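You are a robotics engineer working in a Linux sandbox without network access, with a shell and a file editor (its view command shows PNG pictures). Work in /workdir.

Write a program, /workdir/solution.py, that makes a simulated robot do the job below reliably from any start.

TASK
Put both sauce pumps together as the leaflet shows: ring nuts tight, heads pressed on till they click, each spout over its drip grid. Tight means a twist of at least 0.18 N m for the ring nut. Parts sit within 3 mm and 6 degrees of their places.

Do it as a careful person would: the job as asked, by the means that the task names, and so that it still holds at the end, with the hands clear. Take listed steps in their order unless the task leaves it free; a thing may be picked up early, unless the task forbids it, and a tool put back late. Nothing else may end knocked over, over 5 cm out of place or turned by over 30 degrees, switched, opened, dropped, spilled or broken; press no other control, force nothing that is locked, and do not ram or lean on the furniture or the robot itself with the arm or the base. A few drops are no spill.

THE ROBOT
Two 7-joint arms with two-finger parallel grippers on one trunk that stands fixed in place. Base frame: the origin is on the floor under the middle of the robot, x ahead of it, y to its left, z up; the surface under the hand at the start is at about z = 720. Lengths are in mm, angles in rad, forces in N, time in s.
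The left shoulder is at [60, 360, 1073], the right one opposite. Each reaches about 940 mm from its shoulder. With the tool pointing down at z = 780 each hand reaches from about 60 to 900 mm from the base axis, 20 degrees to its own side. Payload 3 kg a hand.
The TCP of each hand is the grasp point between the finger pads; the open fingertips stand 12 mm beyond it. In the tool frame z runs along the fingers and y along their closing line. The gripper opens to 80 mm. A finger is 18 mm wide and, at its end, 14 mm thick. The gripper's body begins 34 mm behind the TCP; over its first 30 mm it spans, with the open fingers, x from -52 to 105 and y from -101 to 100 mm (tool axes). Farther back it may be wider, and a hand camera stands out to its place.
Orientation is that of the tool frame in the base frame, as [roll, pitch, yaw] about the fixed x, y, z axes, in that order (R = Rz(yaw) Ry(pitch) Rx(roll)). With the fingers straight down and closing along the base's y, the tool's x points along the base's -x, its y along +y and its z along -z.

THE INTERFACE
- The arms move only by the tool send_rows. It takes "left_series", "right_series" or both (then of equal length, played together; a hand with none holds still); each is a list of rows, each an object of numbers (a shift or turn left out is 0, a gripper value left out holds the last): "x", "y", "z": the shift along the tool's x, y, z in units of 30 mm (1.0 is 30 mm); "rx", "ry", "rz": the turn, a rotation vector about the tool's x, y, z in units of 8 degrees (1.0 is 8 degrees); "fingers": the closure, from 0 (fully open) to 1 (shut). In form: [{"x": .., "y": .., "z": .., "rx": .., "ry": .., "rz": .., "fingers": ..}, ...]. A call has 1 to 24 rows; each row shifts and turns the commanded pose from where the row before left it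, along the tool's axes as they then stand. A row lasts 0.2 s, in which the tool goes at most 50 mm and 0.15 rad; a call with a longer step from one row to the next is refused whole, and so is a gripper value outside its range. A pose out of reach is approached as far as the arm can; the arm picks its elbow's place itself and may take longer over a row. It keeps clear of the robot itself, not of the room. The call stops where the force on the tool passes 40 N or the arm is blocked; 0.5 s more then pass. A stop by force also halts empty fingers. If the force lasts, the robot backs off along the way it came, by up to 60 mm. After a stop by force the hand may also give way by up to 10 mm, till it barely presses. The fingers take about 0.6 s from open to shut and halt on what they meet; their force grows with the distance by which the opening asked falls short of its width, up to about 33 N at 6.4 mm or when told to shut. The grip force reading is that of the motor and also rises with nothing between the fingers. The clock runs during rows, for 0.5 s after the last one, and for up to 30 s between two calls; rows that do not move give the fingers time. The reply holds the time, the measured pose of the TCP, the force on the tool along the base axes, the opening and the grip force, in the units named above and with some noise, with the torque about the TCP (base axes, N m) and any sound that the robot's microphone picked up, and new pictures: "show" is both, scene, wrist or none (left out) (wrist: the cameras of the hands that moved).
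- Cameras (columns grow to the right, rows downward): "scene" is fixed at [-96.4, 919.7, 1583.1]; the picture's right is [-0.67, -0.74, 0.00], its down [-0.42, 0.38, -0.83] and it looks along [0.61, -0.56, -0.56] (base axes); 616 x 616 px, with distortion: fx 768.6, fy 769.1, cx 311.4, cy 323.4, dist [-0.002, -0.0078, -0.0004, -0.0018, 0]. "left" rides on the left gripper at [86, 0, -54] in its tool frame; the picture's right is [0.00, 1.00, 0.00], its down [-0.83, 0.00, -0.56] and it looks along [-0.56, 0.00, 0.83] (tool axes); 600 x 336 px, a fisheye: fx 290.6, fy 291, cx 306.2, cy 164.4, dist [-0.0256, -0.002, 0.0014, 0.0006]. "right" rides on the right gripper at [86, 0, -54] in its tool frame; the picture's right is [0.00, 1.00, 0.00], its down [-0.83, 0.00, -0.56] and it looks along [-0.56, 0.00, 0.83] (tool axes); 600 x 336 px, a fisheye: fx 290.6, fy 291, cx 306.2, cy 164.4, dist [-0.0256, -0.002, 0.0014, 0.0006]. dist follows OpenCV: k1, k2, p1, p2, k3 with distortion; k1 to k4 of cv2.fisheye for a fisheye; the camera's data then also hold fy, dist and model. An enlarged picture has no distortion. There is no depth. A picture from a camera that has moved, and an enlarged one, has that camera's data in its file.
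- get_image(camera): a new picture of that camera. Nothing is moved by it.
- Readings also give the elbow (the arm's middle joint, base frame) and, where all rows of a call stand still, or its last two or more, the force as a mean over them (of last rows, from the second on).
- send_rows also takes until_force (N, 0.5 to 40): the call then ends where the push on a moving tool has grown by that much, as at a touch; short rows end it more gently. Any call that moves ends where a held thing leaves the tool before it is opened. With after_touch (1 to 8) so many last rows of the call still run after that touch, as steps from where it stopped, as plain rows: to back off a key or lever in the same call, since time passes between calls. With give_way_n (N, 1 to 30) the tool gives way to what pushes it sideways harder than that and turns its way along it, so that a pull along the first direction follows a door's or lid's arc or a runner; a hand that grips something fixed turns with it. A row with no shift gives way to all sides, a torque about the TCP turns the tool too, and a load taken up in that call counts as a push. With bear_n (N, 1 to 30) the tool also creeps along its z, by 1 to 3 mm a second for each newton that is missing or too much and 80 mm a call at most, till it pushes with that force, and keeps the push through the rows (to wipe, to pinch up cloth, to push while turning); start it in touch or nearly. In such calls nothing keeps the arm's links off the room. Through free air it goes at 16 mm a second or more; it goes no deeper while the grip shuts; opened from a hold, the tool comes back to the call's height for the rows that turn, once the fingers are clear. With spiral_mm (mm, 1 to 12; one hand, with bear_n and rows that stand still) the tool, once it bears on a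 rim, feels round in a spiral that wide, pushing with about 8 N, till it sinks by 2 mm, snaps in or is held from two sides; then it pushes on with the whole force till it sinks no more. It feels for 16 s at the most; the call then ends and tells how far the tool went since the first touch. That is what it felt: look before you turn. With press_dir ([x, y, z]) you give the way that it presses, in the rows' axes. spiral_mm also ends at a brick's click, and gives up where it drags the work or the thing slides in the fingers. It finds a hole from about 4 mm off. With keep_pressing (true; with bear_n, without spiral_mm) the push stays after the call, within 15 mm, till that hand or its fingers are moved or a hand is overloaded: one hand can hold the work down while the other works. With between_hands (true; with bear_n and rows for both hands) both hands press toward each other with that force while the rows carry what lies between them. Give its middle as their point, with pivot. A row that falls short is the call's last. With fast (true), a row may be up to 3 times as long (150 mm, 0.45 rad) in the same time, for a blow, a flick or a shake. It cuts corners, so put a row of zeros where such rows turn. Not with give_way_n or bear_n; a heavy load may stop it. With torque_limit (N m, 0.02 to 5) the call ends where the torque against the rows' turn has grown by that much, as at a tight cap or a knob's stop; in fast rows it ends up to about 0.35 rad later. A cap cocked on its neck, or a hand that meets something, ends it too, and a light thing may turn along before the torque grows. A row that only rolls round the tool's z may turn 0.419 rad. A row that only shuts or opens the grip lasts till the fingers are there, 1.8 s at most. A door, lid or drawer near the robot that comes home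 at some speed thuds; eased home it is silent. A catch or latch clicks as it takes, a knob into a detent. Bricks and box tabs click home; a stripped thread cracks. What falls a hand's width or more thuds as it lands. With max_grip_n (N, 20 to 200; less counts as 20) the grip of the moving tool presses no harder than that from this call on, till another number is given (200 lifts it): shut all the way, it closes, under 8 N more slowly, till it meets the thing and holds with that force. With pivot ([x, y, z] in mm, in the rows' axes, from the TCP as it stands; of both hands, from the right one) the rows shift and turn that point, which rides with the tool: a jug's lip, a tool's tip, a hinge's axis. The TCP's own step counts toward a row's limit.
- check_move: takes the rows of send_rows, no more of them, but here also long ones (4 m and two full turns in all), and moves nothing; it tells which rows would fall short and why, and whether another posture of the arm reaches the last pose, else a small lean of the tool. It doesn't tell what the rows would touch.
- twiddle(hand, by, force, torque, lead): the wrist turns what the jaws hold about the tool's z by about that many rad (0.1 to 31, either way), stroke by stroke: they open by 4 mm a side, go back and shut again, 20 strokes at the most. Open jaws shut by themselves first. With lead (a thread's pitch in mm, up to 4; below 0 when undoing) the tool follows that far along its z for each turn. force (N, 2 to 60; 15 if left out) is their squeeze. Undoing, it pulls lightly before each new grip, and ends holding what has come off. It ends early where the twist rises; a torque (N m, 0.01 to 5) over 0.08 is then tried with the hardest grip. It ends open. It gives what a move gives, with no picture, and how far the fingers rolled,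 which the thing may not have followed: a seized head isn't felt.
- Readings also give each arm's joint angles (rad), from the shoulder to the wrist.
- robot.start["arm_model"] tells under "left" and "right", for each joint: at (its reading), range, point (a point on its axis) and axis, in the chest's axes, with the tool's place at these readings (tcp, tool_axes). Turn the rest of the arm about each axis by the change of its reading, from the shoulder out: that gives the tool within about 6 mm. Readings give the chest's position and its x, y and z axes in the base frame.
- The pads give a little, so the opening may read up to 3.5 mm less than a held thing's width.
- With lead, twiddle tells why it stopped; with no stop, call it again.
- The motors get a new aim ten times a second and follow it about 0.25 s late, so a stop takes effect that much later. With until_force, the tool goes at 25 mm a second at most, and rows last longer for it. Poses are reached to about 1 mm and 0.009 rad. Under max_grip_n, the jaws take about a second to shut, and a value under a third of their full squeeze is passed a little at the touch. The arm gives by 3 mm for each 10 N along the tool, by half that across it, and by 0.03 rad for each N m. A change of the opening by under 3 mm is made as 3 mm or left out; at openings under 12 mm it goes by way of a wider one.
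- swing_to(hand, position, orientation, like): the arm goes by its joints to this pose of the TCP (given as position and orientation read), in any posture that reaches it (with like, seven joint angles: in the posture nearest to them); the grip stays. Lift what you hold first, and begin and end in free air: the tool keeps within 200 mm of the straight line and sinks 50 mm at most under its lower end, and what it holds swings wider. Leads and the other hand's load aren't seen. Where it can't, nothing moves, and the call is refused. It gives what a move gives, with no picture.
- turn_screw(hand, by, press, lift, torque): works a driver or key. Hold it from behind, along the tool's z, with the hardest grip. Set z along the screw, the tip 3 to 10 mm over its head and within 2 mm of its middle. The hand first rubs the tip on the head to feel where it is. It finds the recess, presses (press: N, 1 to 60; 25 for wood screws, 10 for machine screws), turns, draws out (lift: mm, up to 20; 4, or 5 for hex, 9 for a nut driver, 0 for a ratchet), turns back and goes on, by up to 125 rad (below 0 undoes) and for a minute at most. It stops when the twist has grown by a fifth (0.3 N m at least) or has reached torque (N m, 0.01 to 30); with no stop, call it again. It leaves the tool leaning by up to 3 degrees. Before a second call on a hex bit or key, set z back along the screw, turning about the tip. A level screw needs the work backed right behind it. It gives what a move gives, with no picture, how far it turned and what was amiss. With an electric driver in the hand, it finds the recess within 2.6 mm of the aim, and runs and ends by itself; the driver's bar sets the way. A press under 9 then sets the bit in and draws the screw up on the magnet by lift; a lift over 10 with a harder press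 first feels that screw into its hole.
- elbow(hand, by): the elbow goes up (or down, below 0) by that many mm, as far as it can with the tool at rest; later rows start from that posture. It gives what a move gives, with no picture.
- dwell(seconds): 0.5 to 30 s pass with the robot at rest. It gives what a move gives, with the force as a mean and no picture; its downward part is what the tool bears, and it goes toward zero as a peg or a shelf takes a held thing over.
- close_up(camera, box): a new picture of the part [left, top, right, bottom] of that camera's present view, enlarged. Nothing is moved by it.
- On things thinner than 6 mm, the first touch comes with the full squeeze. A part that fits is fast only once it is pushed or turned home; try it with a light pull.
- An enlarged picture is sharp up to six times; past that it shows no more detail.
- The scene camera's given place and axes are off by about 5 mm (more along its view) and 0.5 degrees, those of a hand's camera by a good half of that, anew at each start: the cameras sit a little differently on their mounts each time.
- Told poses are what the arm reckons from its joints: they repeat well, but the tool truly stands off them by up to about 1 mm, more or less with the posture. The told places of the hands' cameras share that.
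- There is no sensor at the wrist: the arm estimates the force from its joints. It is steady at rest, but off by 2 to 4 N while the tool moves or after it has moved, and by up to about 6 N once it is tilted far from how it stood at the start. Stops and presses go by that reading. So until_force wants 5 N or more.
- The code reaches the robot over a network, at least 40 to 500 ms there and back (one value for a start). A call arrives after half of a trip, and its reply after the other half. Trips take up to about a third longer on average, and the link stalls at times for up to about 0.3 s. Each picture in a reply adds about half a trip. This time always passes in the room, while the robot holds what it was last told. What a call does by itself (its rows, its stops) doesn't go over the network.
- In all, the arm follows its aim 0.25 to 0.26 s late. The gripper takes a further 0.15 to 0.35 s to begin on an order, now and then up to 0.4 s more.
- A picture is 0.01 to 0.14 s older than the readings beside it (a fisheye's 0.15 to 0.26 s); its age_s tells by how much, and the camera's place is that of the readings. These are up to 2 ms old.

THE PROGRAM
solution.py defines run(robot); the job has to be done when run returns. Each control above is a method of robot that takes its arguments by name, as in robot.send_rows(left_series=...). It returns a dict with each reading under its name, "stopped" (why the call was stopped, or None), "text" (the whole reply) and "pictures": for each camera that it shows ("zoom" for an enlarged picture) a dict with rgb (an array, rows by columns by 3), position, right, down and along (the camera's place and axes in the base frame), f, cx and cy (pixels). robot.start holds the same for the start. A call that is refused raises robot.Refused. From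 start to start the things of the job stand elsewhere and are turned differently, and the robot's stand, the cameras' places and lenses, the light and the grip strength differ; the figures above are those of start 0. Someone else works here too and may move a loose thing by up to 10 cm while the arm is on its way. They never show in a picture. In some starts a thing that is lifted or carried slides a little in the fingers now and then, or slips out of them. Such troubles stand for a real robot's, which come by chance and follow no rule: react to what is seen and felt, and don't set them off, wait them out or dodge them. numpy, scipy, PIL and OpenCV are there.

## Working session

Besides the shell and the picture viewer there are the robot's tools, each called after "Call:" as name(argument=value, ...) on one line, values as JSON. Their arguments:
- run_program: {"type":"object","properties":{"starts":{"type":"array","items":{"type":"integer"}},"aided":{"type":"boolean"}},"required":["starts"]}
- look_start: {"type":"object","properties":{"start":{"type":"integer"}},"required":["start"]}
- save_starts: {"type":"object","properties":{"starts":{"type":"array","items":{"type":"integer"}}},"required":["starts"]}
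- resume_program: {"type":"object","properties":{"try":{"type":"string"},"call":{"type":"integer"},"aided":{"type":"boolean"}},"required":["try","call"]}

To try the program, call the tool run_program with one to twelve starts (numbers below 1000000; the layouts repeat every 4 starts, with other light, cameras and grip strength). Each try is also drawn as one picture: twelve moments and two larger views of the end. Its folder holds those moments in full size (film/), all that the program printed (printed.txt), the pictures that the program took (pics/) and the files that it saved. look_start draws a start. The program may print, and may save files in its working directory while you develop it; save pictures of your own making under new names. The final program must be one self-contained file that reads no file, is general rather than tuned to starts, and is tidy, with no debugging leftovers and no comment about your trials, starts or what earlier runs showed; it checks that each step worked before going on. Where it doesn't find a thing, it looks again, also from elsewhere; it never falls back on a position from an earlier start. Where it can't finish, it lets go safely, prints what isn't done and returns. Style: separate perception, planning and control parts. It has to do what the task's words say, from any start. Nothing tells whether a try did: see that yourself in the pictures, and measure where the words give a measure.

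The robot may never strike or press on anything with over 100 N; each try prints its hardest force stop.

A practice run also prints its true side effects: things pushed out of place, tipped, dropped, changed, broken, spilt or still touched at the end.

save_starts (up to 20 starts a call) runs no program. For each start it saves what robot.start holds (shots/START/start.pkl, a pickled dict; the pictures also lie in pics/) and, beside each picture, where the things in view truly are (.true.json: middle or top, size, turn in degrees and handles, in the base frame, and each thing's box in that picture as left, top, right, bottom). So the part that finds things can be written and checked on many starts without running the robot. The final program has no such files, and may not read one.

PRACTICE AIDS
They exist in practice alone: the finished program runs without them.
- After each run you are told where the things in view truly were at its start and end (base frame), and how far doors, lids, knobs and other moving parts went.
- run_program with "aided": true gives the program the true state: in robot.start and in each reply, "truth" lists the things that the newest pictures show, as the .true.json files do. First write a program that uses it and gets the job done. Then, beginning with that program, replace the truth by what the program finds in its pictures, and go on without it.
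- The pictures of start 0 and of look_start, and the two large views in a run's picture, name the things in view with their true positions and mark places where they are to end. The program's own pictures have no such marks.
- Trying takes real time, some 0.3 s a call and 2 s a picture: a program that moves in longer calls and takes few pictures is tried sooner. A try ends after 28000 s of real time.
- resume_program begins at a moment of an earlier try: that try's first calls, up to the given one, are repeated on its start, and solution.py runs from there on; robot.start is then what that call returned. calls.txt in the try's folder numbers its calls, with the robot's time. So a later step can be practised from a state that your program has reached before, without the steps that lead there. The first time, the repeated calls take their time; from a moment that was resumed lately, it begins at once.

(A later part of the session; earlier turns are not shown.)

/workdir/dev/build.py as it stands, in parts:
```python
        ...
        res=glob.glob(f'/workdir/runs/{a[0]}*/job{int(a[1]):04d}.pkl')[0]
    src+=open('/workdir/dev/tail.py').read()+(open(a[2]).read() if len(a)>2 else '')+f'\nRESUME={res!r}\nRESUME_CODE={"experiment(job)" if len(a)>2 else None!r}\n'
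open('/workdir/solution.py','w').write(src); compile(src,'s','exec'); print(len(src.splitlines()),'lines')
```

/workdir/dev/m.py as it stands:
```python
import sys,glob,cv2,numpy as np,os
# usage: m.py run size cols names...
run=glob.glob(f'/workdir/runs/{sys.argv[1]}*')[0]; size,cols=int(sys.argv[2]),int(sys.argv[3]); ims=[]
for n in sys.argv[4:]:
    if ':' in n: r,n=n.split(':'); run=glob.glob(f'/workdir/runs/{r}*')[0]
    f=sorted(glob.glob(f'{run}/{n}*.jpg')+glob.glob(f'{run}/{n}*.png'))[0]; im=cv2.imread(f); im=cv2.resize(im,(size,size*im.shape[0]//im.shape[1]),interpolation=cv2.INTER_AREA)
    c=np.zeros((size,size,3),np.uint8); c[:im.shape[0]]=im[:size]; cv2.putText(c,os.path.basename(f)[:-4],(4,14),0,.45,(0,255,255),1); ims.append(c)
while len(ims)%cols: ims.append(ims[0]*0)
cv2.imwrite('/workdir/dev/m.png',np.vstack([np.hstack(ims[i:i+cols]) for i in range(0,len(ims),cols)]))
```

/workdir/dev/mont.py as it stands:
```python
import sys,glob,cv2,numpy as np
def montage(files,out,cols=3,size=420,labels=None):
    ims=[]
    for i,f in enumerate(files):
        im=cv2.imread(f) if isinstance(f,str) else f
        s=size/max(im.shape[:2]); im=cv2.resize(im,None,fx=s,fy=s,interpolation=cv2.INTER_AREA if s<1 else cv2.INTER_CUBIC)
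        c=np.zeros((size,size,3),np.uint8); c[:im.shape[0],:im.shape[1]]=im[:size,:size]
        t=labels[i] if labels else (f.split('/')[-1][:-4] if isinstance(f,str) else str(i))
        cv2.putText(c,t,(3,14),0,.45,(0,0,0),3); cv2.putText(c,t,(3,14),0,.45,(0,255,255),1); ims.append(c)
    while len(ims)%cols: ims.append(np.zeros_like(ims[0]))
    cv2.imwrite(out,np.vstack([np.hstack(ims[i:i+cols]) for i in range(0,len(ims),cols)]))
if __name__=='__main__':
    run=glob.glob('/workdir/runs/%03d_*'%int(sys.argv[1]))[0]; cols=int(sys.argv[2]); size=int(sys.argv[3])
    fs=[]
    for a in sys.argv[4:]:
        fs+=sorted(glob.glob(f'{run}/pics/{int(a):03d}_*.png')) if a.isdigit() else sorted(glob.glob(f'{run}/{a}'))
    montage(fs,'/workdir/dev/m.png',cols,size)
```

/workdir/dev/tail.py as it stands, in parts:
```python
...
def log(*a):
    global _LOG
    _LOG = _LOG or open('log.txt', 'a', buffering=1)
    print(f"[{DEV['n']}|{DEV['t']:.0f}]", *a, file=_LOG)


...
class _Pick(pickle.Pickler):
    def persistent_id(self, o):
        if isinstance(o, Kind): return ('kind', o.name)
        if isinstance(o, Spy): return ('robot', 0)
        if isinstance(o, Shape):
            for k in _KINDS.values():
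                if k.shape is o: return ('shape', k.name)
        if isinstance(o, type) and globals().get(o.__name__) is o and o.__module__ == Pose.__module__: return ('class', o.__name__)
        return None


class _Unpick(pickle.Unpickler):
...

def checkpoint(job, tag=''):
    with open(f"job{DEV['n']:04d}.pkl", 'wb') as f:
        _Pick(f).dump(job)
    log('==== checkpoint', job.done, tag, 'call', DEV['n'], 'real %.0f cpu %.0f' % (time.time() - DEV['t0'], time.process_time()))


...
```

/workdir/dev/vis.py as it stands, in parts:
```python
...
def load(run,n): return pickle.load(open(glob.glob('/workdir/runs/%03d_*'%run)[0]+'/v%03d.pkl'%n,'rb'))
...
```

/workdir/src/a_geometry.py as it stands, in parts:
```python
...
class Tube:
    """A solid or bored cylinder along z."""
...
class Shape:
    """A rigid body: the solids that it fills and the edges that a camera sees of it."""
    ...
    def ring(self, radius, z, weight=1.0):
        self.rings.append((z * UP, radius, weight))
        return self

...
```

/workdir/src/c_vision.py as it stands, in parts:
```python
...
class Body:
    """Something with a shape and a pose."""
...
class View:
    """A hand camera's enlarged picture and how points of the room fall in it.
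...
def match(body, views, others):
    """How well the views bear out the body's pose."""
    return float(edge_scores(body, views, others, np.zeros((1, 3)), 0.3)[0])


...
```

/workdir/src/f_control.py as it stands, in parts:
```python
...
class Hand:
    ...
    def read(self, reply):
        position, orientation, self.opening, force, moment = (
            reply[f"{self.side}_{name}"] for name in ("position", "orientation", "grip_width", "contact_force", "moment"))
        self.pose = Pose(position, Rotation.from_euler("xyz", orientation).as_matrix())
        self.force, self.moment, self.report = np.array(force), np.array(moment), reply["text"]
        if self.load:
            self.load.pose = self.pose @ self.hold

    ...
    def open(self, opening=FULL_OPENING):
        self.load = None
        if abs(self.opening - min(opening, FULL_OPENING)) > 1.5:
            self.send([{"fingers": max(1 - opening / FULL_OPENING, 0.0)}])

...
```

Call:
run_program(starts=[0,1])

```text
start 0: the program ran to its end; ended at 395 s after 350 calls; force stops 0; side effects: sp rest tipped; picture: runs/013_start0/film.png
truly, at the start (base frame, mm): sauce station middle [767.0, 184.0, 769.0], turned -87.0 degrees; drip grid middle [618.0, 369.0, 730.0], turned -89.0 degrees; pump lid middle [864.0, 407.0, 738.0], turned -76.0 degrees; pump barrel middle [858.0, 547.0, 769.0], turned -106.0 degrees; valve ball middle [590.0, 227.0, 738.0], turned -100.0 degrees; spring middle [775.0, -67.0, 748.0], turned -104.0 degrees; plunger middle [733.0, 469.0, 762.0], turned -91.0 degrees; portion collar middle [755.0, 16.0, 729.0], turned -83.0 degrees; drip grid middle [617.0, 45.0, 730.0], turned -71.0 degrees; pump lid middle [866.0, -31.0, 738.0], turned -95.0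 degrees; pump barrel middle [853.0, -172.0, 769.0], turned -101.0 degrees; valve ball middle [582.0, 184.0, 738.0], turned -100.0 degrees; spring middle [711.0, -128.0, 748.0], turned -108.0 degrees; plunger middle [796.0, 568.0, 762.0], turned -99.0 degrees; portion collar middle [715.0, 33.0, 729.0], turned -85.0 degrees; ring nut middle [714.0, 388.0, 736.0], turned -116.0 degrees
truly, at the end (base frame, mm): sauce station middle [767.0, 184.0, 769.0], turned -87.0 degrees; drip grid middle [707.0, 239.0, 738.0], turned 93.0 degrees; pump lid middle [793.0, 244.0, 823.0], turned -87.0 degrees; pump barrel middle [794.0, 244.0, 805.0], turned -122.0 degrees; valve ball middle [1003.0, 26.0, 728.0], turned 109.0 degrees; spring middle [775.0, -67.0, 748.0], turned -104.0 degrees; plunger middle [733.0, 469.0, 762.0], turned -91.0 degrees; portion collar middle [755.0, 16.0, 729.0], turned -83.0 degrees; drip grid middle [719.0, 124.0, 742.0], turned 93.0 degrees; pump lid middle [798.0, 127.0, 823.0], turned -87.0 degrees; pump barrel middle [798.0, 126.0, 805.0], turned -68.0 degrees; valve ball middle [964.0, -216.0, 728.0], turned -74.0 degrees; spring middle [711.0, -128.0, 748.0], turned -108.0 degrees; plunger middle [796.0, 568.0, 762.0], turned -99.0 degrees; portion collar middle [715.0, 33.0, 729.0], turned -85.0 degrees; ring nut middle [714.0, 388.0, 736.0], turned -116.0 degrees
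ution.py", line 1542, in ball
    transfer, over = self.bring(BALL, side, self.pumps[side]["barrel"], Pose((0, 0, 94)), 0)
                     ~~~~~~~~~~^^^^^^^^^^^^^^^^^^^^^^^^^^^^^^^^^^^^^^^^^^^^^^^^^^^^^^^^^^^^^
  File "solution.py", line 1485, in bring
    transfer = self.bench.fetch(part, guide.pose @ offset, passed)
  File "solution.py", line 1441, in fetch
    self.find_again(route[0].part)
    ~~~~~~~~~~~~~~~^^^^^^^^^^^^^^^
  File "solution.py", line 1378, in find_again
    raise Setback(f"the {part.kind.name} is nowhere to be seen")
<run_path>.Setback: the ball is nowhere to be seen

start 1: the program ran to its end; ended at 725 s after 515 calls; force stops 1, the hardest at 46 N; side effects: sp plunger is still touched; picture: runs/013_start1/film.png
truly, at the start (base frame, mm): sauce station middle [790.0, 208.0, 769.0], turned -94.0 degrees; drip grid middle [637.0, 274.0, 730.0], turned -101.0 degrees; pump lid middle [845.0, 405.0, 738.0], turned -87.0 degrees; pump barrel middle [945.0, 540.0, 766.0], turned -116.0 degrees; valve ball middle [586.0, 194.0, 738.0], turned -70.0 degrees; spring middle [789.0, -148.0, 748.0], turned -104.0 degrees; plunger middle [707.0, 564.0, 762.0], turned -64.0 degrees; portion collar middle [741.0, 28.0, 729.0], turned -104.0 degrees; drip grid middle [607.0, 67.0, 730.0], turned -87.0 degrees; pump lid middle [844.0, -31.0, 738.0], turned -72.0 degrees; pump barrel middle [868.0, -183.0, 769.0], turned -94.0 degrees; valve ball middle [602.0, 152.0, 738.0], turned -70.0 degrees; spring middle [703.0, -140.0, 748.0], turned -72.0 degrees; plunger middle [815.0, 535.0, 762.0], turned -101.0 degrees; portion collar middle [662.0, 57.0, 729.0], turned -104.0 degrees; ring nut middle [741.0, 411.0, 736.0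], turned -81.0 degrees
truly, at the end (base frame, mm): sauce station middle [790.0, 208.0, 769.0], turned -94.0 degrees; drip grid middle [736.0, 270.0, 738.0], turned -94.0 degrees; pump lid middle [823.0, 264.0, 823.0], turned -94.0 degrees; pump barrel middle [823.0, 264.0, 805.0], turned -139.0 degrees; valve ball middle [823.0, 264.0, 769.0], turned 154.0 degrees; spring middle [815.0, 149.0, 881.0], turned -59.0 degrees; plunger middle [822.0, 264.0, 816.0], turned -104.0 degrees; portion collar middle [741.0, 28.0, 729.0], turned -104.0 degrees; drip grid middle [729.0, 155.0, 738.0], turned 87.0 degrees; pump lid middle [815.0, 149.0, 823.0], turned -3.0 degrees; pump barrel middle [815.0, 149.0, 805.0], turned -68.0 degrees; valve ball middle [815.0, 148.0, 866.0], turned -57.0 degrees; spring middle [1042.0, 340.0, 732.0], turned -69.0 degrees; plunger middle [817.0, 150.0, 953.0], turned -162.0 degrees; portion collar middle [662.0, 57.0, 729.0], turned -104.0 degrees; ring nut middle [741.0, 411.0, 736.0], turned -81.0 degrees

    transfer, over = self.bring(PLUNGERS[self.tints[side]], side, self.pumps[side]["barrel"], Pose((0, 0, 60)), 32)
                     ~~~~~~~~~~^^^^^^^^^^^^^^^^^^^^^^^^^^^^^^^^^^^^^^^^^^^^^^^^^^^^^^^^^^^^^^^^^^^^^^^^^^^^^^^^^^^^
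  File "solution.py", line 1499, in bring
    hand.trim(over(entry + gap), 1.2)
    ~~~~~~~~~^^^^^^^^^^^^^^^^^^^^^^^^
  File "solution.py", line 1234, in trim
    self.move(goal)
    ~~~~~~~~~^^^^^^
  File "solution.py", line 1228, in move
    raise Setback(f"the {self.side} hand met something on its way")
<run_path>.Setback: the left hand met something on its way
```

```bash
cd /workdir && cat > dev/s.sh <<'E'
#!/bin/bash
# s.sh run from to : condensed log
awk -F'[][|]' -v a=${2:-0} -v b=${3:-99999} '$2+0>=a && $2+0<=b' /workdir/runs/$1*/log.txt | sed -e 's/  */ /g' -e 's/\[ /[/g' -e 's/np.float64//g' -e 's/ moved / d/' -e 's/ turned / r/' | cut -c1-${W:-170}
E
chmod +x dev/s.sh; dev/s.sh 013_start0 76 | grep "\*\|route\|STOP\|====" | grep -v "in hand lid\|station st"
```

```text
[76|96] * confirm drip grid 0.84 at [617.6 46.3 722.2] d[1.2 0.5 -0.3] r[-0. -0. -0.] lean 0.0 o0076_0
[80|100] * confirm drip grid 1.02 at [617.9 46.6 722.3] d[0.3 0.3 0.1] r[0. -0. 0.2] lean 0.0 o0080_1
[83|104] * grip drip grid 49.2 50
[90|114] * in hand drip grid 0.86 at [711.7 124.9 808.4] d[0.3 1.3 0.1] r[-0.2 -0.3 0.1] lean 0.3 o0090_2
[94|117] * in hand drip grid 0.71 at [711.2 124.4 763.1] d[0.3 0.1 0.3] r[0.1 0.1 -0.1] lean 0.1 o0094_4
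[98|119] * in hand drip grid 0.59 at [703.8 124.1 747.3] d[-7.1 -0.3 4. ] r[-0.1 2.7 -0.1] lean 2.7 o0098_6
[100|121] * lined up [-0.29 -0.03 0.24] 0.29639923167573995
[101|123] send_ l 8 {'until_force': 7.0} [717.9 123.1 754.5] F [-2.1 0.6 1.9] M [0.19 -0.13 -0.14] w 49.2 STOP:stopped in row 7 (left hand): the force on the tool changed
[101|123] * release at [-57.83 -58.11 16.51] [-2.1 0.6 1.9]
[107|128] * review drip grid 0.76 at [713.3 124.4 733.3] d[1.8 0.2 2.4] r[0.9 -0.3 0. ] lean 0.9 o0107_8
[107|128] * rests at [-55.99 -57.96 10.41]
[107|128] ==== checkpoint 2 call 107 real 107 cpu 20
[107|128] route lid left cost 1.3 tilt 15 yaw 34->23 to [792. 245. 808.]
[113|136] * confirm lid 0.91 at [864.3 408. 722.5] d[-0. 0.1 0.1] r[0. 0. -0.1] lean 0.0 o0113_9
[118|141] * confirm lid 0.90 at [864.3 407.8 723.1] d[0. -0.1 0.5] r[-0. 0. 0.1] lean 0.0 o0118_0
[121|146] * grip lid 41.8 41.2
[138|161] * lined up [-0.58 -0.01 -0.23] 0.09623611155937561
[139|164] send_ l 14 {'until_force': 7.0} [794.6 243.5 833.9] F [0.4 1.6 -0.4] M [-0.08 -0.12 -0.12] w 41.8 STOP:stopped in row 14 (left hand): the force on the tool chan
[139|164] * release at [30.16 58.1 85.47] [0.4 1.6 -0.4]
[145|169] * review lid 0.92 at [793.9 243.8 808.1] d[-0.4 -0.3 -0.2] r[-0.1 0.2 -0.1] lean 0.3 o0145_7
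[145|169] * rests at [29.78 57.83 84.84]
[145|169] ==== checkpoint 3 call 145 real 141 cpu 22
[145|169] route barrel right cost 0.6 tilt 15 yaw 10->40 to [588. 12. 723.]
[145|169] route lid right cost 11.3 tilt 35 yaw 45->53 to [799. 128. 808.]
[151|182] * confirm barrel 0.86 at [856.1 -171.2 723.6] d[3. 1.5 1. ] r[0. 0. 0.] lean 0.0 o0151_8
[156|186] * confirm barrel 0.81 at [853.4 -171.7 725.2] d[-2.7 -0.5 1.5] r[0.1 -0. -0. ] lean 0.1 o0156_9
[159|190] * grip barrel 37.4 39
[165|198] * in hand barrel 0.90 at [586.6 12.2 748.9] d[-0.9 0.9 0.5] r[0.9 0.2 -0. ] lean 0.6 o0165_0
[167|201] send_ r 10 {'until_force': 7.0} [588.3 12.4 820.6] F [-1. -0.2 -0.8] M [0.02 -0.06 -0.18] w 37.4 STOP:stopped in row 8 (right hand): the force on the tool chang
[172|205] * confirm barrel 0.92 at [587.4 10.9 725.1] d[-0.6 -1.1 1.9] r[0. 0. 0.] lean 0.1 o0172_1
[172|205] route lid right cost 11.3 tilt 35 yaw 45->53 to [799. 128. 808.]
[178|211] * confirm lid 0.89 at [865.8 -29. 723.7] d[0. 1.5 1.6] r[0. 0. -0.4] lean 0.0 o0178_2
[183|215] * confirm lid 0.72 at [865.4 -30.5 724.5] d[-0.5 -1.5 0.8] r[0. 0. 0.1] lean 0.0 o0183_3
[186|219] * grip lid 41.3 41.2
[203|233] * lined up [0.1 -0.03 -0.14] 0.2819890235931747
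[204|236] * release at [28.92 -57.41 84.7 ] [1.5 1.7 4.5]
[209|242] * review lid 0.88 at [796. 125.4 812. ] d[-1.9 -1.4 1.4] r[0.5 0.6 -0.4] lean 0.8 o0209_0
[209|242] * rests at [26.99 -58.71 86.48]
[209|242] ==== checkpoint 4 call 209 real 196 cpu 29
[209|242] route barrel left cost 1.0 tilt 15 yaw 10->-7 to [793. 242. 761.]
[215|250] * confirm barrel 0.85 at [858.4 547.6 722.9] d[-0.6 -0.6 0.1] r[-0. 0. 0.] lean 0.0 o0215_1
[220|255] * confirm barrel 0.92 at [858.1 547.8 723.6] d[-0.3 0.2 0.7] r[0. 0. -0.] lean 0.0 o0220_2
[223|259] * grip barrel 37.9 39
[229|266] * in hand barrel 0.69 at [792.8 241.5 911.5] d[-0.5 -0.6 0.1] r[-0.5 0.2 0. ] lean 0.8 o0229_3
[233|269] * in hand barrel 0.70 at [793. 240.7 866.1] d[-0.3 0.3 -0.1] r[-0.1 0. 0. ] lean 0.3 o0233_5
[233|269] * guide lid 0.75 at [792.6 243.3 810.6] d[-0.9 2.5 0.6] r[-0. 0. 0.5] lean 0.3 o0233_6
[237|272] * in hand barrel 0.74 at [792.5 242.7 847.5] d[0.3 -0.4 0.1] r[0. -0. -0.] lean 0.3 o0237_7
[237|272] * guide lid 0.87 at [792.7 245. 810.1] d[0.1 1.7 -0.5] r[-0. 0. -0.] lean 0.3 o0237_8
[240|274] * lined up [-0.05 -0.16 0.35] 0.27441064535672427
[243|284] * release at [29.26 62.33 34.2 ] [-0.5 0.2 3.4]
[249|289] * review barrel 0.79 at [793. 245.6 759.5] d[0.3 0.3 -1.6] r[0. -0. 0.] lean 0.0 o0249_9
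[249|289] * rests at [29.59 62.59 34.37]
[249|289] ==== checkpoint 5 call 249 real 233 cpu 31
[249|289] route barrel left cost 0.4 tilt 10 yaw -30->-27 to [796. 125. 763.]
[254|294] * confirm barrel 0.88 at [587.5 11.2 724.8] d[0. 0.3 -0.4] r[-0. -0. -0.] lean 0.1 o0254_0
[258|297] * confirm barrel 0.97 at [587.4 11.2 723.7] d[-0.1 -0. -1.1] r[-0. -0. 0.] lean 0.0 o0258_1
[261|301] * grip barrel 37.4 39
[268|308] * in hand barrel 0.80 at [796.1 124.4 912.4] d[0.1 0.3 -0.2] r[-0.3 0.2 0. ] lean 1.0 o0268_2
[272|311] * in hand barrel 0.84 at [795.8 125.6 867.4] d[0. -0.2 -0. ] r[0. 0.1 0. ] lean 0.8 o0272_4
[272|311] * guide lid 0.83 at [796.5 127.3 810.6] d[-0.2 1.7 -0.5] r[0. -0. -0.3] lean 0.8 o0272_5
[276|314] * in hand barrel 0.86 at [795.9 128. 847.7] d[-0.2 0.2 0.1] r[-0. 0. 0.] lean 0.8 o0276_6
[276|314] * guide lid 0.87 at [796.2 127.5 810.4] d[-0.4 0.2 -0.2] r[0. -0. -0.2] lean 0.8 o0276_7
[277|315] * lined up [0.21 0.31 0.12] 0.28837317963911246
[280|324] * release at [27.16 -56.71 35.24] [-0.5 4.2 4.1]
[286|330] * review barrel 0.90 at [797.9 127. 759.7] d[1.2 -0.7 -0.9] r[-0. 0. -0.] lean 0.0 o0286_8
[286|330] * rests at [28.32 -57.47 35.15]
[286|330] ==== checkpoint 6 call 286 real 271 cpu 33
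[286|330] route ball left cost 0.5 tilt 5 yaw -60->-6 to [792. 247. 853.]
[291|336] * confirm ball 0.62 at [590. 227.5 729.7] d[0. -0.5 -0. ] r[0. 0. -0.] lean 0.0 o0291_9
[296|341] * confirm ball 0.91 at [589.9 228. 730.5] d[-0.1 0.5 0.8] r[-0. -0. -0.] lean 0.0 o0296_0
[299|345] * grip ball 14.9 16
[304|350] * in hand ball 0.66 at [792.5 247.6 923.8] d[0. 0.9 0.5] r[0. 0. -0.] lean 0.2 o0304_1
[307|352] * in hand ball 0.73 at [792.4 248. 875.9] d[-0.4 0. 0.3] r[0. 0. -0.] lean 0.2 o0307_3
[307|352] * guide barrel 0.41 at [796. 246. 756.4] d[2.5 -2.4 -0.5] r[0. -0. -0.] lean 0.0 o0307_4
[312|356] * in hand ball 0.74 at [796.4 245.7 859. ] d[-0.1 -0.1 0.4] r[-0. 0. 0.] lean 0.3 o0312_5
[312|356] * guide barrel 0.46 at [796.7 244.1 756.8] d[0.7 -1.9 0.3] r[-0. 0. -0.] lean 0.0 o0312_6
[315|358] * lined up [1.18 0.29 4.61] 0.6626333438730795
[316|360] send_ l 8 {'until_force': 7.0} [798. 242.9 868.9] F [-1.9 1.1 1.1] M [-0.06 -0.24 0.03] w 14.9 STOP:stopped in row 4 (left hand): the force on the tool changed 
[316|360] * release at [33.01 57.76 134.81] [-1.9 1.1 1.1]
[324|368] * bore barrel 0.00 at [796.7 244.1 756.8] d[0. 0. 0.] r[-0. 0. 0.] lean 0.0 o0324_7
[324|368] ==== checkpoint 7 call 324 real 313 cpu 35
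[324|368] route ball left cost 0.4 tilt 10 yaw -20->-17 to [798. 128. 852.]
[329|374] * confirm ball 0.09 at [575.2 178.3 729.6] d[-6.7 -6.4 -0. ] r[0. -0. 0.] lean 0.0 o0329_8
[329|374] * setback the ball is not where it was
```

```bash
cd /workdir && dev/s.sh 013_start0 287 325 | grep -v "\*"; python3 dev/m.py 013_start0 400 4 o0098_6 o0107_8 o0233_6 o0249_9 o0296_0 o0312_6 o0324_7 o0329_8
```

```text
[287|332] send_ l 2 [777.5 175.7 928.9] F [-1.3 2. 1.5] M [-0.17 -0.05 -0.08] w 49.4 
[288|335] swing l 0 [572.9 257.7 930.1] F [-0.3 1. -0.5] M [-0.1 0.07 0.01] w 49.4 [0.2 0.1 -0. 2.3 0. 0.7 -0.9]
[289|336] send_ l 2 [572.9 257.5 892. ] F [0.7 0.3 -0.2] M [0.03 0.06 0.02] w 49.4 
[292|338] send_ l 1 {'fingers': (0.68)} [573. 257.4 892.1] F [0.8 0.5 -0.5] M [0.02 0.08 0.01] w 26.4 
[293|339] send_ l 5 [590.6 227.1 775.6] F [-0.6 -0.3 0.7] M [0.05 -0.05 0.04] w 26.4 
[297|342] send_ l 1 [589.7 228. 767.8] F [-0.4 0.8 2.2] M [-0.08 -0.03 0.02] w 26.4 
[298|344] send_ l 6 {'until_force': 7.0} [589.9 227.7 743.2] F [-1.4 1.6 0.6] M [-0.1 -0.09 0.05] w 26.4 
[299|345] send_ l 1 {'fingers': 1.0} [589.8 227.7 743.2] F [-1.4 1.6 0.7] M [-0.11 -0.1 0.05] w 14.9 
[300|346] send_ l 2 [589.8 227.7 773.2] F [-0.6 1.8 -0.5] M [-0.19 -0.03 -0.03] w 14.9 
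[301|348] send_ l 6 [589.5 227.3 930.2] F [-0.9 1.1 0. ] M [-0.09 -0.13 0.07] w 14.9 
[302|350] swing l 0 [792.6 246.7 936.2] F [-2.4 -0.2 -1.9] M [0.1 -0.26 0.02] w 14.9 [0.3 0.7 -0.1 1.4 0.1 0.9 -0. ]
[305|352] send_ l 2 [793. 247.1 887.8] F [-1. -0.1 2.6] M [0.08 -0.19 0. ] w 14.9 
[308|353] send_ l 1 [797.1 245.1 870.5] F [-1.2 0.4 5.2] M [0. -0.02 0.06] w 14.9 
[309|354] send_ l 1 [797.3 245. 870.5] F [-0.8 0.7 5.1] M [0.03 -0.07 0.05] w 14.9 
[310|355] send_ l 1 [797. 244.6 870.6] F [-0.9 0.2 6.2] M [-0.01 -0.07 0.05] w 14.9 
[313|357] send_ l 1 [798. 243.9 870.4] F [-4.4 2.7 12.3] M [-0.06 -0.16 0.04] w 14.9 
[314|357] send_ l 1 [798.4 243.6 870.3] F [-3.6 2.9 18.3] M [-0.02 -0.22 0.05] w 14.9 
[315|358] send_ l 1 [798.5 243.5 869.9] F [-5.8 5.4 26. ] M [-0.12 -0.24 0.02] w 14.9 
[316|360] send_ l 8 {'until_force': 7.0} [798. 242.9 868.9] F [-1.9 1.1 1.1] M [-0.06 -0.24 0.03] w 14.9 STOP:stopped in row 4 (left hand): the force on the tool changed 
[317|361] send_ l 1 {'fingers': (0.68)} [797.4 241.7 869. ] F [-0.9 1.3 4.2] M [-0.1 -0.12 0.01] w 25.7 
[318|362] send_ l 2 [797.2 240.5 906.4] F [0.1 2.6 0.2] M [-0.18 0.01 0.13] w 25.9 heard: thud, thud 
[319|363] send_ l 1 [797.4 240.4 930.6] F [0.5 0. 1.1] M [0.05 0.03 0.07] w 25.9 
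[320|366] swing l 0 [806.8 305.5 930. ] F [-0.2 2. -0.3] M [-0.24 0.09 0.04] w 25.9 [-0.1 0.8 0.2 1.2 0.2 1.2 1.3]
[321|366] send_ l 1 [807.2 305. 906.9] F [-0.2 1.7 2.1] M [-0.15 0.12 0.05] w 25.9 
[324|368] ==== checkpoint 7 call 324 real 313 cpu 35
[324|368] route ball left cost 0.4 tilt 10 yaw -20->-17 to [798. 128. 852.]
[325|370] send_ l 1 [807.2 305.2 930.2] F [-1.1 1. 1.6] M [-0.08 0.05 0.04] w 25.9 
```

View /workdir/dev/m.png

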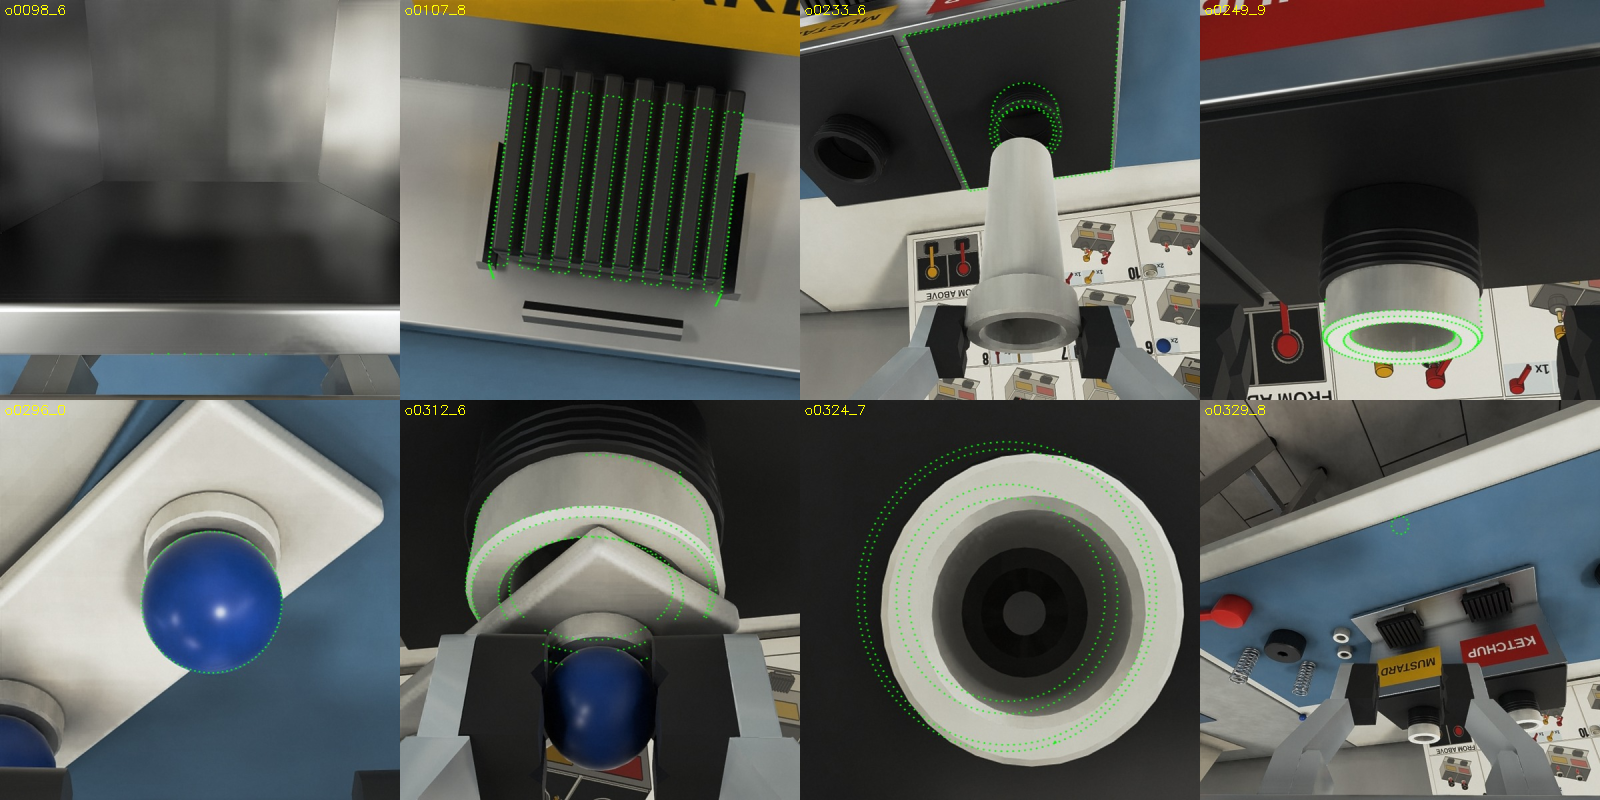

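```bash
cd /workdir && dev/s.sh 013_start0 225 286 | grep "station"; dev/s.sh 013_start1 78 | grep "\*\|route\|STOP\|====\|heard" | grep -v "in hand [lbd][iar][dri]\|station st\|confirm.* 0\.[789]\|lined" | cut -c1-140
```

```text
[229|266] * station station 0.89 at [766.5 181.6 725.1] d[0.4 -1.3 -0.5] r[-0. 0. 0.2] lean 0.1 o0229_4
[268|308] * station station 0.86 at [766.3 182.7 724.7] d[-0.3 1.2 -0.5] r[-0. 0. 0.3] lean 0.1 o0268_3
[78|115] * grip drip grid 49.1 50
[94|138] * release at [-58.26 -58. 10.93] [-0.5 -0.9 0.7]
[102|147] * review drip grid 0.87 at [728.6 155. 730.8] d[-0.5 0.1 -0.3] r[0.5 0.8 -0.3] lean 1.0 o0102_8
[102|147] * rests at [-58.76 -57.89 7.66]
[102|147] ==== checkpoint 2 call 102 real 114 cpu 20
[102|147] route lid left cost 1.7 tilt 20 yaw -57->26 to [824. 265. 808.]
[112|161] * confirm lid 0.14 at [847.4 403.4 723.9] d[1.1 -3. 0.2] r[0. -0. -0.8] lean 0.0 o0112_0
[112|161] * setback the lid is not where it was
[117|168] * refind lid 0.86 at [898.1 401. 723.7] d[51.8 -5.4 -0.1] r[0. -0. -0.5] lean 0.0 o0117_1
[117|168] route lid left cost 7.1 tilt 35 yaw -48->-54 to [824. 265. 808.]
[128|183] * grip lid 41.3 41.2
[144|204] send_ l 15 {'until_force': 7.0} [823.2 264.8 835.3] F [-1.6 -1.3 -0.1] M [0.32 0.13 0. ] w 41.2 STOP:stopped in row 15 (left hand)
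[144|204] * release at [29.61 57.95 85.66] [-1.6 -1.3 -0.1]
[151|212] * review lid 0.87 at [824.8 265.2 808.6] d[0.7 0. 0.3] r[0.2 0.1 0.1] lean 0.3 o0151_0
[151|212] * rests at [30.26 58.03 85.28]
[151|212] ==== checkpoint 3 call 151 real 160 cpu 23
[151|212] route lid left cost 14.4 tilt -40 yaw 178->-114 to [816. 149. 808.]
[163|230] * grip lid 41.2 41.2
[179|251] send_ l 14 {'until_force': 7.0} [813.3 143.3 835.8] F [-0.4 -0.8 -0.2] M [0.01 -0.12 0.25] w 41.2 STOP:stopped in row 14 (left han
[179|251] * release at [29.07 -58.42 85.74] [-0.4 -0.8 -0.2]
[184|257] * review lid 0.93 at [816.4 149.1 808.8] d[-0.2 0.7 0.9] r[-0. 0.1 -0.1] lean 0.1 o0184_9
[184|257] * rests at [28.8 -57.78 85.96]
[184|257] ==== checkpoint 4 call 184 real 194 cpu 26
[184|257] route barrel left cost 7.8 tilt 50 yaw 20->-4 to [825. 265. 759.]
[197|276] * grip barrel 37.1 39
[206|288] * guide lid 0.86 at [823.7 265.1 808.3] d[-1.6 0.5 0.1] r[-0. 0. -0.] lean 0.3 o0206_5
[210|292] * guide lid 0.84 at [824.1 265.1 807.9] d[0.4 0. -0.4] r[-0. 0. -0.] lean 0.3 o0210_7
[216|305] send_ l 9 {'until_force': 7.0} [817.7 264.5 855.6] F [0.3 -1. -0.4] M [0.19 0.23 -0.04] w 37.1 STOP:stopped in row 9 (left hand): 
[216|305] * release at [29.15 58.31 36.76] [0.3 -1. -0.4]
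[222|312] * review barrel 0.83 at [825. 264.8 759.9] d[0.8 -0.1 1. ] r[0.1 0. 0. ] lean 0.1 o0222_8
[222|312] * rests at [29.95 58.26 36.96]
[222|312] ==== checkpoint 5 call 222 real 236 cpu 28
[222|312] route barrel right cost 0.8 tilt 20 yaw 10->40 to [588. 64. 723.]
[222|312] route barrel left cost 0.5 tilt 10 yaw -120->-30 to [588. 64. 723.]
[236|335] * grip barrel 37.1 39
[245|350] send_ r 10 {'until_force': 7.0} [587.9 62.8 820.4] F [0.3 -1.1 1.6] M [0. 0. 0.08] w 37.1 STOP:stopped in row 9 (right hand): the 
[249|354] route barrel left cost 0.5 tilt 10 yaw -30->-34 to [816. 149. 760.]
[262|374] * grip barrel 38.0 39
[272|386] * guide lid 0.86 at [816.2 150.2 808.6] d[-0.4 1.2 -0. ] r[0. -0. 0.1] lean 0.1 o0272_8
[276|390] * guide lid 0.91 at [816. 150.1 808.7] d[-0.1 -0.1 0.1] r[0. -0. -0.] lean 0.0 o0276_0
[280|401] * release at [28.78 -56.92 37.56] [-0.1 0.6 6.3]
[286|408] * review barrel 0.86 at [816.4 149.5 760.6] d[-0.2 -0.3 1.9] r[0.1 -0.1 0. ] lean 0.1 o0286_1
[286|408] * rests at [28.62 -57.25 37.89]
[286|408] ==== checkpoint 6 call 286 real 303 cpu 33
[286|408] route ball left cost 0.5 tilt 10 yaw -40->-4 to [826. 264. 854.]
[292|416] * confirm ball 0.62 at [587.5 194.7 729.9] d[0.1 0.6 0. ] r[0. 0. -0.] lean 0.0 o0292_2
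[300|427] * grip ball 14.6 16
[306|435] * in hand ball 0.64 at [827. 264.6 924. ] d[1.4 0.2 0.6] r[0. -0. -0.] lean 0.1 o0306_4
[309|438] * in hand ball 0.76 at [824.5 264.7 880.4] d[-0.5 0.1 0.6] r[0. 0. -0.] lean 0.1 o0309_6
[309|438] * guide barrel 0.90 at [825. 264.4 760.6] d[0. -0.8 0.1] r[-0. 0. 0.] lean 0.2 o0309_7
[313|442] * in hand ball 0.77 at [824.7 264.1 860.5] d[-0.3 0.2 0.1] r[0. 0. -0.] lean 0.1 o0313_8
[313|442] * guide barrel 0.90 at [825. 264.6 760.6] d[0. 0.2 0. ] r[-0. -0. -0.] lean 0.2 o0313_9
[316|446] * release at [29.83 57.66 130.5 ] [0.5 0.1 1. ]
[324|456] * bore barrel 0.00 at [825. 264.6 760.6] d[0. 0. 0.] r[-0. 0. -0.] lean 0.2 o0324_0
[324|456] ==== checkpoint 7 call 324 real 335 cpu 36
[324|456] route ball left cost 0.5 tilt 10 yaw -20->-14 to [816. 150. 855.]
[330|464] * confirm ball 0.58 at [600.2 157.2 730. ] d[-2.5 4.3 0. ] r[-0. 0. -0.] lean 0.0 o0330_1
[336|473] * grip ball 14.7 16
[341|480] * in hand ball 0.57 at [815.3 150.3 925.8] d[-0.2 0.5 0.5] r[0. 0. 0.] lean 0.2 o0341_3
[344|483] * in hand ball 0.72 at [815.4 150.1 881.4] d[-0.6 0.2 0.2] r[0. 0. 0.] lean 0.2 o0344_5
[344|483] * guide barrel 0.71 at [816.5 149.5 760.6] d[0.3 -0.6 -1.1] r[0. 0. 0.] lean 0.1 o0344_6
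[348|487] * in hand ball 0.73 at [816.5 149.7 860.8] d[-0. 0.2 0.2] r[0. 0. 0.] lean 0.2 o0348_7
[348|487] * guide barrel 0.31 at [816.7 149.6 760.4] d[0.2 0.1 -0.1] r[-0. 0. 0.] lean 0.1 o0348_8
[352|492] * release at [29.73 -57.93 136.09] [-3.1 1.6 10.7]
[359|503] * bore barrel 0.00 at [816.7 149.6 760.4] d[0. 0. 0.] r[-0. 0. -0.] lean 0.1 o0359_9
[359|503] ==== checkpoint 8 call 359 real 377 cpu 38
[359|503] route spring left cost 0.9 tilt 20 yaw -40->-4 to [825. 264. 824.]
[371|520] * grip spring 23.5 24
[377|527] * in hand spring 0.51 at [830.6 265.1 919.6] d[4.7 0.9 -3.2] r[0.5 10.5 0. ] lean 10.7 o0377_2
[381|531] * in hand spring 0.58 at [825. 264.6 878. ] d[0.4 -0. 0. ] r[-0.1 -0.7 -0. ] lean 0.7 o0381_4
[381|531] * guide barrel 0.89 at [824.3 264.2 760.4] d[-0.1 -0.6 -0.3] r[-0. 0. 0.] lean 0.2 o0381_5
[384|534] * in hand spring 0.56 at [824.3 263.8 858. ] d[0.1 -0. 0.1] r[0.1 -0.1 -0. ] lean 0.3 o0384_6
[384|534] * guide barrel 0.82 at [824.6 264.2 760.3] d[0.3 0. -0.2] r[-0. 0. 0.] lean 0.2 o0384_7
[386|539] send_ l 10 {'until_force': 7.0} [811.2 263.2 898.2] F [-0.7 -1.1 1.4] M [0.2 0.14 0.02] w 23.5 STOP:stopped in row 10 (left hand):
[386|539] * release at [30.6 56.62 126.85] [-0.7 -1.1 1.4]
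[392|547] * bore barrel 0.00 at [824.6 264.2 760.3] d[0. 0. 0.] r[-0. 0. -0.] lean 0.2 o0392_8
[392|547] ==== checkpoint 9 call 392 real 421 cpu 41
[392|547] route spring right cost 0.3 tilt 5 yaw 10->40 to [588. 60. 724.]
[392|547] route spring left cost 0.5 tilt 10 yaw -40->-30 to [588. 60. 724.]
[399|562] * confirm spring 0.66 at [787.4 -148.6 722.9] d[-2.9 1. -0.1] r[-0. 0. 0.] lean 0.0 o0399_9
[407|574] * grip spring 24.1 24
[414|583] * in hand spring 0.74 at [588.7 61. 749.9] d[0.7 0.8 0.7] r[0.5 -0.5 -0. ] lean 0.8 o0414_1
[416|588] send_ r 10 {'until_force': 7.0} [587.2 59.2 766.6] F [0.7 -0.4 0.7] M [-0.04 0.1 0.03] w 24.1 STOP:stopped in row 10 (right hand):
[421|592] route spring left cost 0.5 tilt 10 yaw -30->-14 to [816. 150. 823.]
[427|604] * confirm spring 0.69 at [586.6 57.9 723. ] d[0.5 -1.3 -0.2] r[-0. -0. -0.] lean 0.0 o0427_3
[434|614] * grip spring 23.4 24
[439|620] * in hand spring 0.67 at [815.6 150.2 922.7] d[0.1 0.4 0.3] r[-0.1 -0.4 0. ] lean 0.4 o0439_5
[442|623] * in hand spring 0.68 at [815.9 149.9 877.1] d[-0.1 0.4 0.3] r[0.1 -0.2 0. ] lean 0.4 o0442_7
[442|623] * guide barrel 0.37 at [816.5 149.5 760.8] d[-0.1 -0.3 0.9] r[-0. -0. -0.] lean 0.1 o0442_8
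[446|627] * in hand spring 0.71 at [816.2 149.1 859.3] d[-0.2 -0. 0.4] r[-0. -0.2 -0. ] lean 0.4 o0446_9
[446|627] * guide barrel 0.40 at [816.3 149.5 761. ] d[-0.2 0.1 0.2] r[-0. -0. -0.] lean 0.1 o0446_0
[450|633] send_ l 10 {'until_force': 7.0} [817. 148.2 901.1] F [-0.9 -0.9 1.1] M [0.16 0.09 0. ] w 23.4 STOP:stopped in row 7 (left hand): t
[450|633] * release at [28.64 -58.28 133.88] [-0.9 -0.9 1.1]
[457|642] * bore barrel 0.00 at [816.3 149.5 761. ] d[0. 0. 0.] r[-0. 0. 0.] lean 0.1 o0457_1
[457|642] ==== checkpoint 10 call 457 real 500 cpu 49
[457|642] route red plunger left cost 0.5 tilt 10 yaw 40->-4 to [825. 264. 820.]
[470|663] * grip red plunger 11.8 12
[476|670] * in hand red plunger 0.79 at [825.7 263.9 921.8] d[0.3 0.3 -0.1] r[0. 0.3 0. ] lean 0.5 o0476_4
[480|674] * in hand red plunger 0.82 at [824.3 263.8 876.4] d[-0.2 0.2 -0.1] r[-0. 0. 0.] lean 0.5 o0480_6
[480|674] * guide barrel 0.88 at [824.8 264.4 760.7] d[-0.4 0.4 1.3] r[-0. 0. 0.] lean 0.2 o0480_7
[484|678] * in hand red plunger 0.83 at [824.6 264.1 858.9] d[-0.1 -0.2 0.4] r[-0.1 -0.1 0. ] lean 0.1 o0484_8
[484|678] * guide barrel 0.92 at [824.8 264.4 760.9] d[-0. -0.1 0.2] r[-0. 0. 0.] lean 0.2 o0484_9
[488|687] * release at [30.42 57.12 97.94] [0.2 -0.1 -0.1]
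[494|694] * review red plunger 0.29 at [823.6 264. 818.1] d[-1.7 -0.1 -0.7] r[-0.2 -0.3 0. ] lean 0.4 o0494_0
[494|694] * rests at [28.77 56.9 95.26]
[494|694] ==== checkpoint 11 call 494 real 537 cpu 53
[494|694] route yellow plunger left cost 0.7 tilt 15 yaw 30->-34 to [816. 149. 820.]
[507|712] * grip yellow plunger 12.0 12
[513|722] * in hand yellow plunger 0.75 at [816.2 150. 922.8] d[0.2 0.6 0.4] r[0.2 0.2 0. ] lean 0.5 o0513_3
[515|725] send_ l 1 [818.1 147.8 963.1] F [-0.2 -1.3 -1.2] M [0.24 0.23 -0.03] w 12.0 STOP:stopped in row 1 (left hand): the force on the to
```

```bash
cd /workdir && dev/s.sh 013_start1 349 353; dev/s.sh 013_start1 385 388; python3 dev/m.py 013_start1 400 4 o0324_0 o0330_1 o0348_8 o0359_9 o0377_2 o0384_7 o0392_8 o0494_0
```

```text
[349|489] send_ l 1 [817.1 148.7 872.9] F [-0.9 -1.1 4.1] M [0.19 0.13 0. ] w 14.7 
[350|490] send_ l 1 [817.5 148.7 872.9] F [-1.8 -0.8 4.6] M [0.3 0.02 -0.04] w 14.7 
[351|491] send_ l 1 [817.8 148.3 873. ] F [-1. 0.8 6.3] M [0.19 -0.01 -0.01] w 14.7 
[351|491] * lined up [0.59 -0.23 2.42] 0.0918820424992858
[352|492] send_ l 4 {'until_force': 7.0} [817.8 148.3 873. ] F [-3.1 1.6 10.7] M [0.17 0.05 -0.03] w 14.7 
[352|492] * release at [29.73 -57.93 136.09] [-3.1 1.6 10.7]
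[353|494] send_ l 1 {'fingers': (0.68)} [817.6 148.4 872.9] F [-0.2 -0.4 0.4] M [0.17 0.16 -0.11] w 25.7 
[385|536] send_ l 1 [811.2 263.5 903.3] F [0. -1.3 0.8] M [0.17 0.2 -0.01] w 23.5 
[385|536] * lined up [0.21 -0.12 0.36] 0.16143229991010166
[386|539] send_ l 10 {'until_force': 7.0} [811.2 263.2 898.2] F [-0.7 -1.1 1.4] M [0.2 0.14 0.02] w 23.5 STOP:stopped in row 10 (left hand): the force on the tool changed
[386|539] * release at [30.6 56.62 126.85] [-0.7 -1.1 1.4]
[387|540] send_ l 1 {'fingers': (0.57)} [811.2 263.2 898.2] F [-0.4 -1.3 1.2] M [0.22 0.14 0.04] w 34.5 
[388|541] send_ l 2 [810. 263.6 940.7] F [0. -0.5 -0.5] M [0.19 0.28 -0.07] w 34.5 
```

View /workdir/dev/m.png

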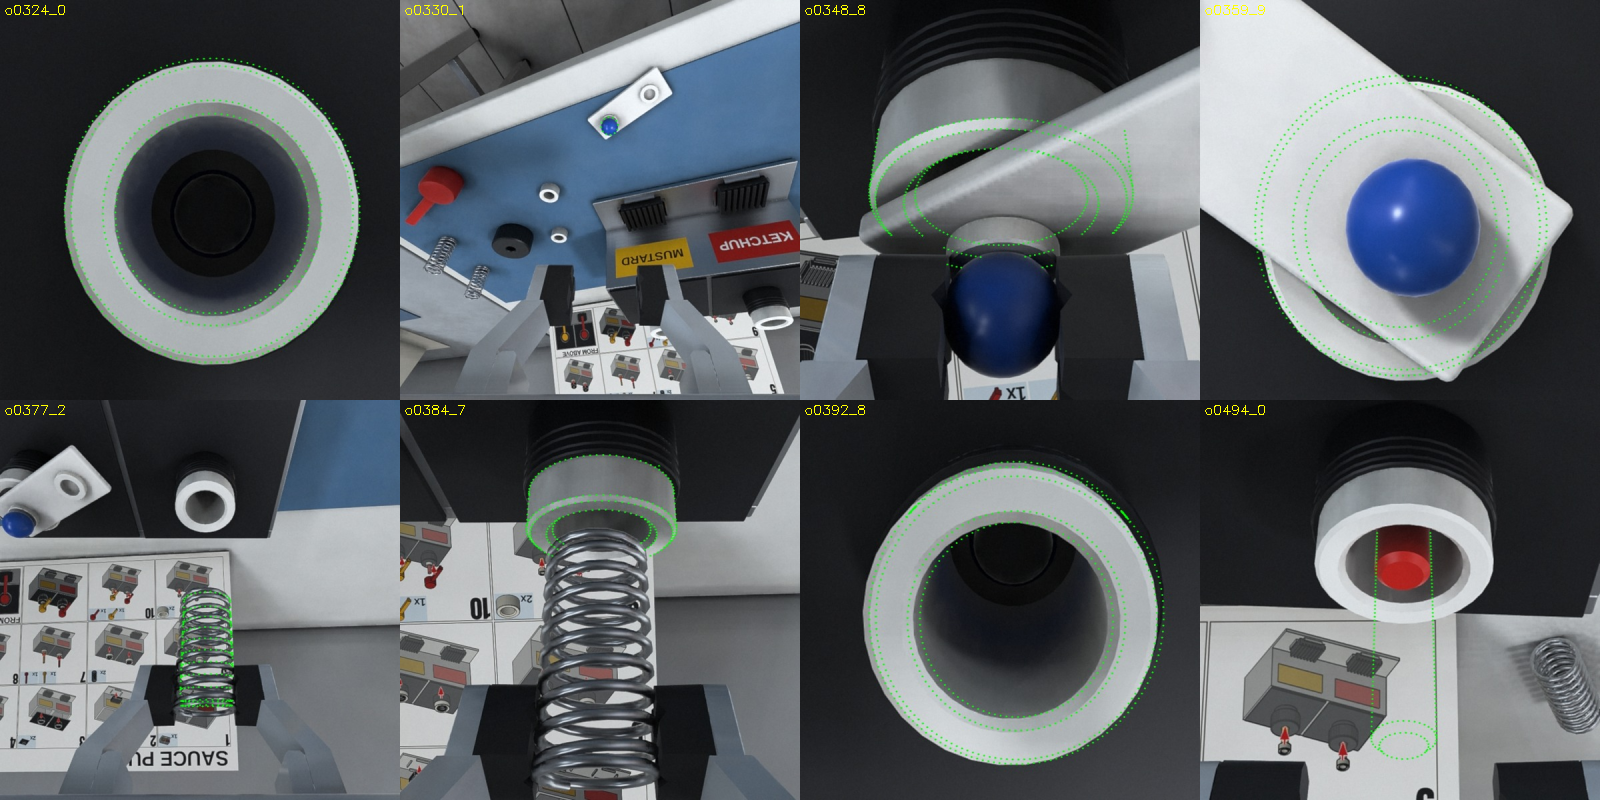

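```bash
cd /workdir && cat >> dev/env.py <<'E'

exec(open('/workdir/dev/tail.py').read().split('def checkpoint')[0].replace('isinstance(o, Spy)','False'))
def note(*a): pass
def case(run,name):
    d=_Unpick(open(glob.glob(f'/workdir/runs/{run}*/{name}*.pkl')[0],'rb')).load(); v=d['view']; pic=v['picture']; pic['rgb']=cv2.imread(v['file'])[...,::-1].copy()
    d['view']=View(pic,v['tool'],v['opening'],v['mount']); return d
def job_at(run,n): return _Unpick(open(glob.glob(f'/workdir/runs/{run}*/job{n:04d}.pkl')[0],'rb')).load()
E
cat > dev/t9.py <<'E'
from env import *
for run,n in (('013_start0','o0296_0'),('013_start0','o0312_5'),('013_start1','o0348_7')):
    d=case(run,n); b,v=d['body'],d['view']
    S=np.zeros((12,24)); rs=np.arange(6,9,.25); zs=np.arange(-4,8,.5)
    for i,r in enumerate(rs):
        for j,z in enumerate(zs):
            S[i,j]=match(Body(Shape([Tube(1,(50,51))]).ring(r,z),b.pose),[v],[Body(Shape([Tube(8,(3,13))]),b.pose)])
    mx=(ndimage.maximum_filter(S,3)==S)&(S>.3)
    print(n,[(rs[i],zs[j],S[i,j].round(2)) for i,j in np.argwhere(mx)])
d=case('013_start0','o0312_5'); cv2.imwrite('m.png',np.hstack([d['view'].rgb[...,::-1],case('013_start1','o0313_8')['view'].rgb[...,::-1]]))
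E
cd dev; python3 t9.py | sed 's/np.float64//g'
```

```text
o0296_0 [((6.0), (-0.5), (0.52)), ((7.75), (2.5), (0.71)), ((8.0), (6.5), (0.66)), ((8.25), (-1.5), (0.83))]
o0312_5 [((6.0), (1.0), (0.32)), ((6.25), (-3.5), (0.52)), ((6.5), (1.5), (0.36)), ((7.25), (2.0), (0.43)), ((8.0), (-1.5), (0.61)), ((8.0), (2.5), (0.42)), ((8.0), (4.5), (0.41)), ((8.75), (-1.0), (0.47))]
o0348_7 [((6.0), (1.0), (0.36)), ((6.75), (1.5), (0.44)), ((7.0), (-2.5), (0.52)), ((7.5), (2.0), (0.48)), ((8.0), (-1.5), (0.57)), ((8.0), (3.5), (0.34)), ((8.25), (2.5), (0.44)), ((8.75), (-1.0), (0.48)), ((8.75), (3.0), (0.42)), ((8.75), (4.0), (0.33))]
```

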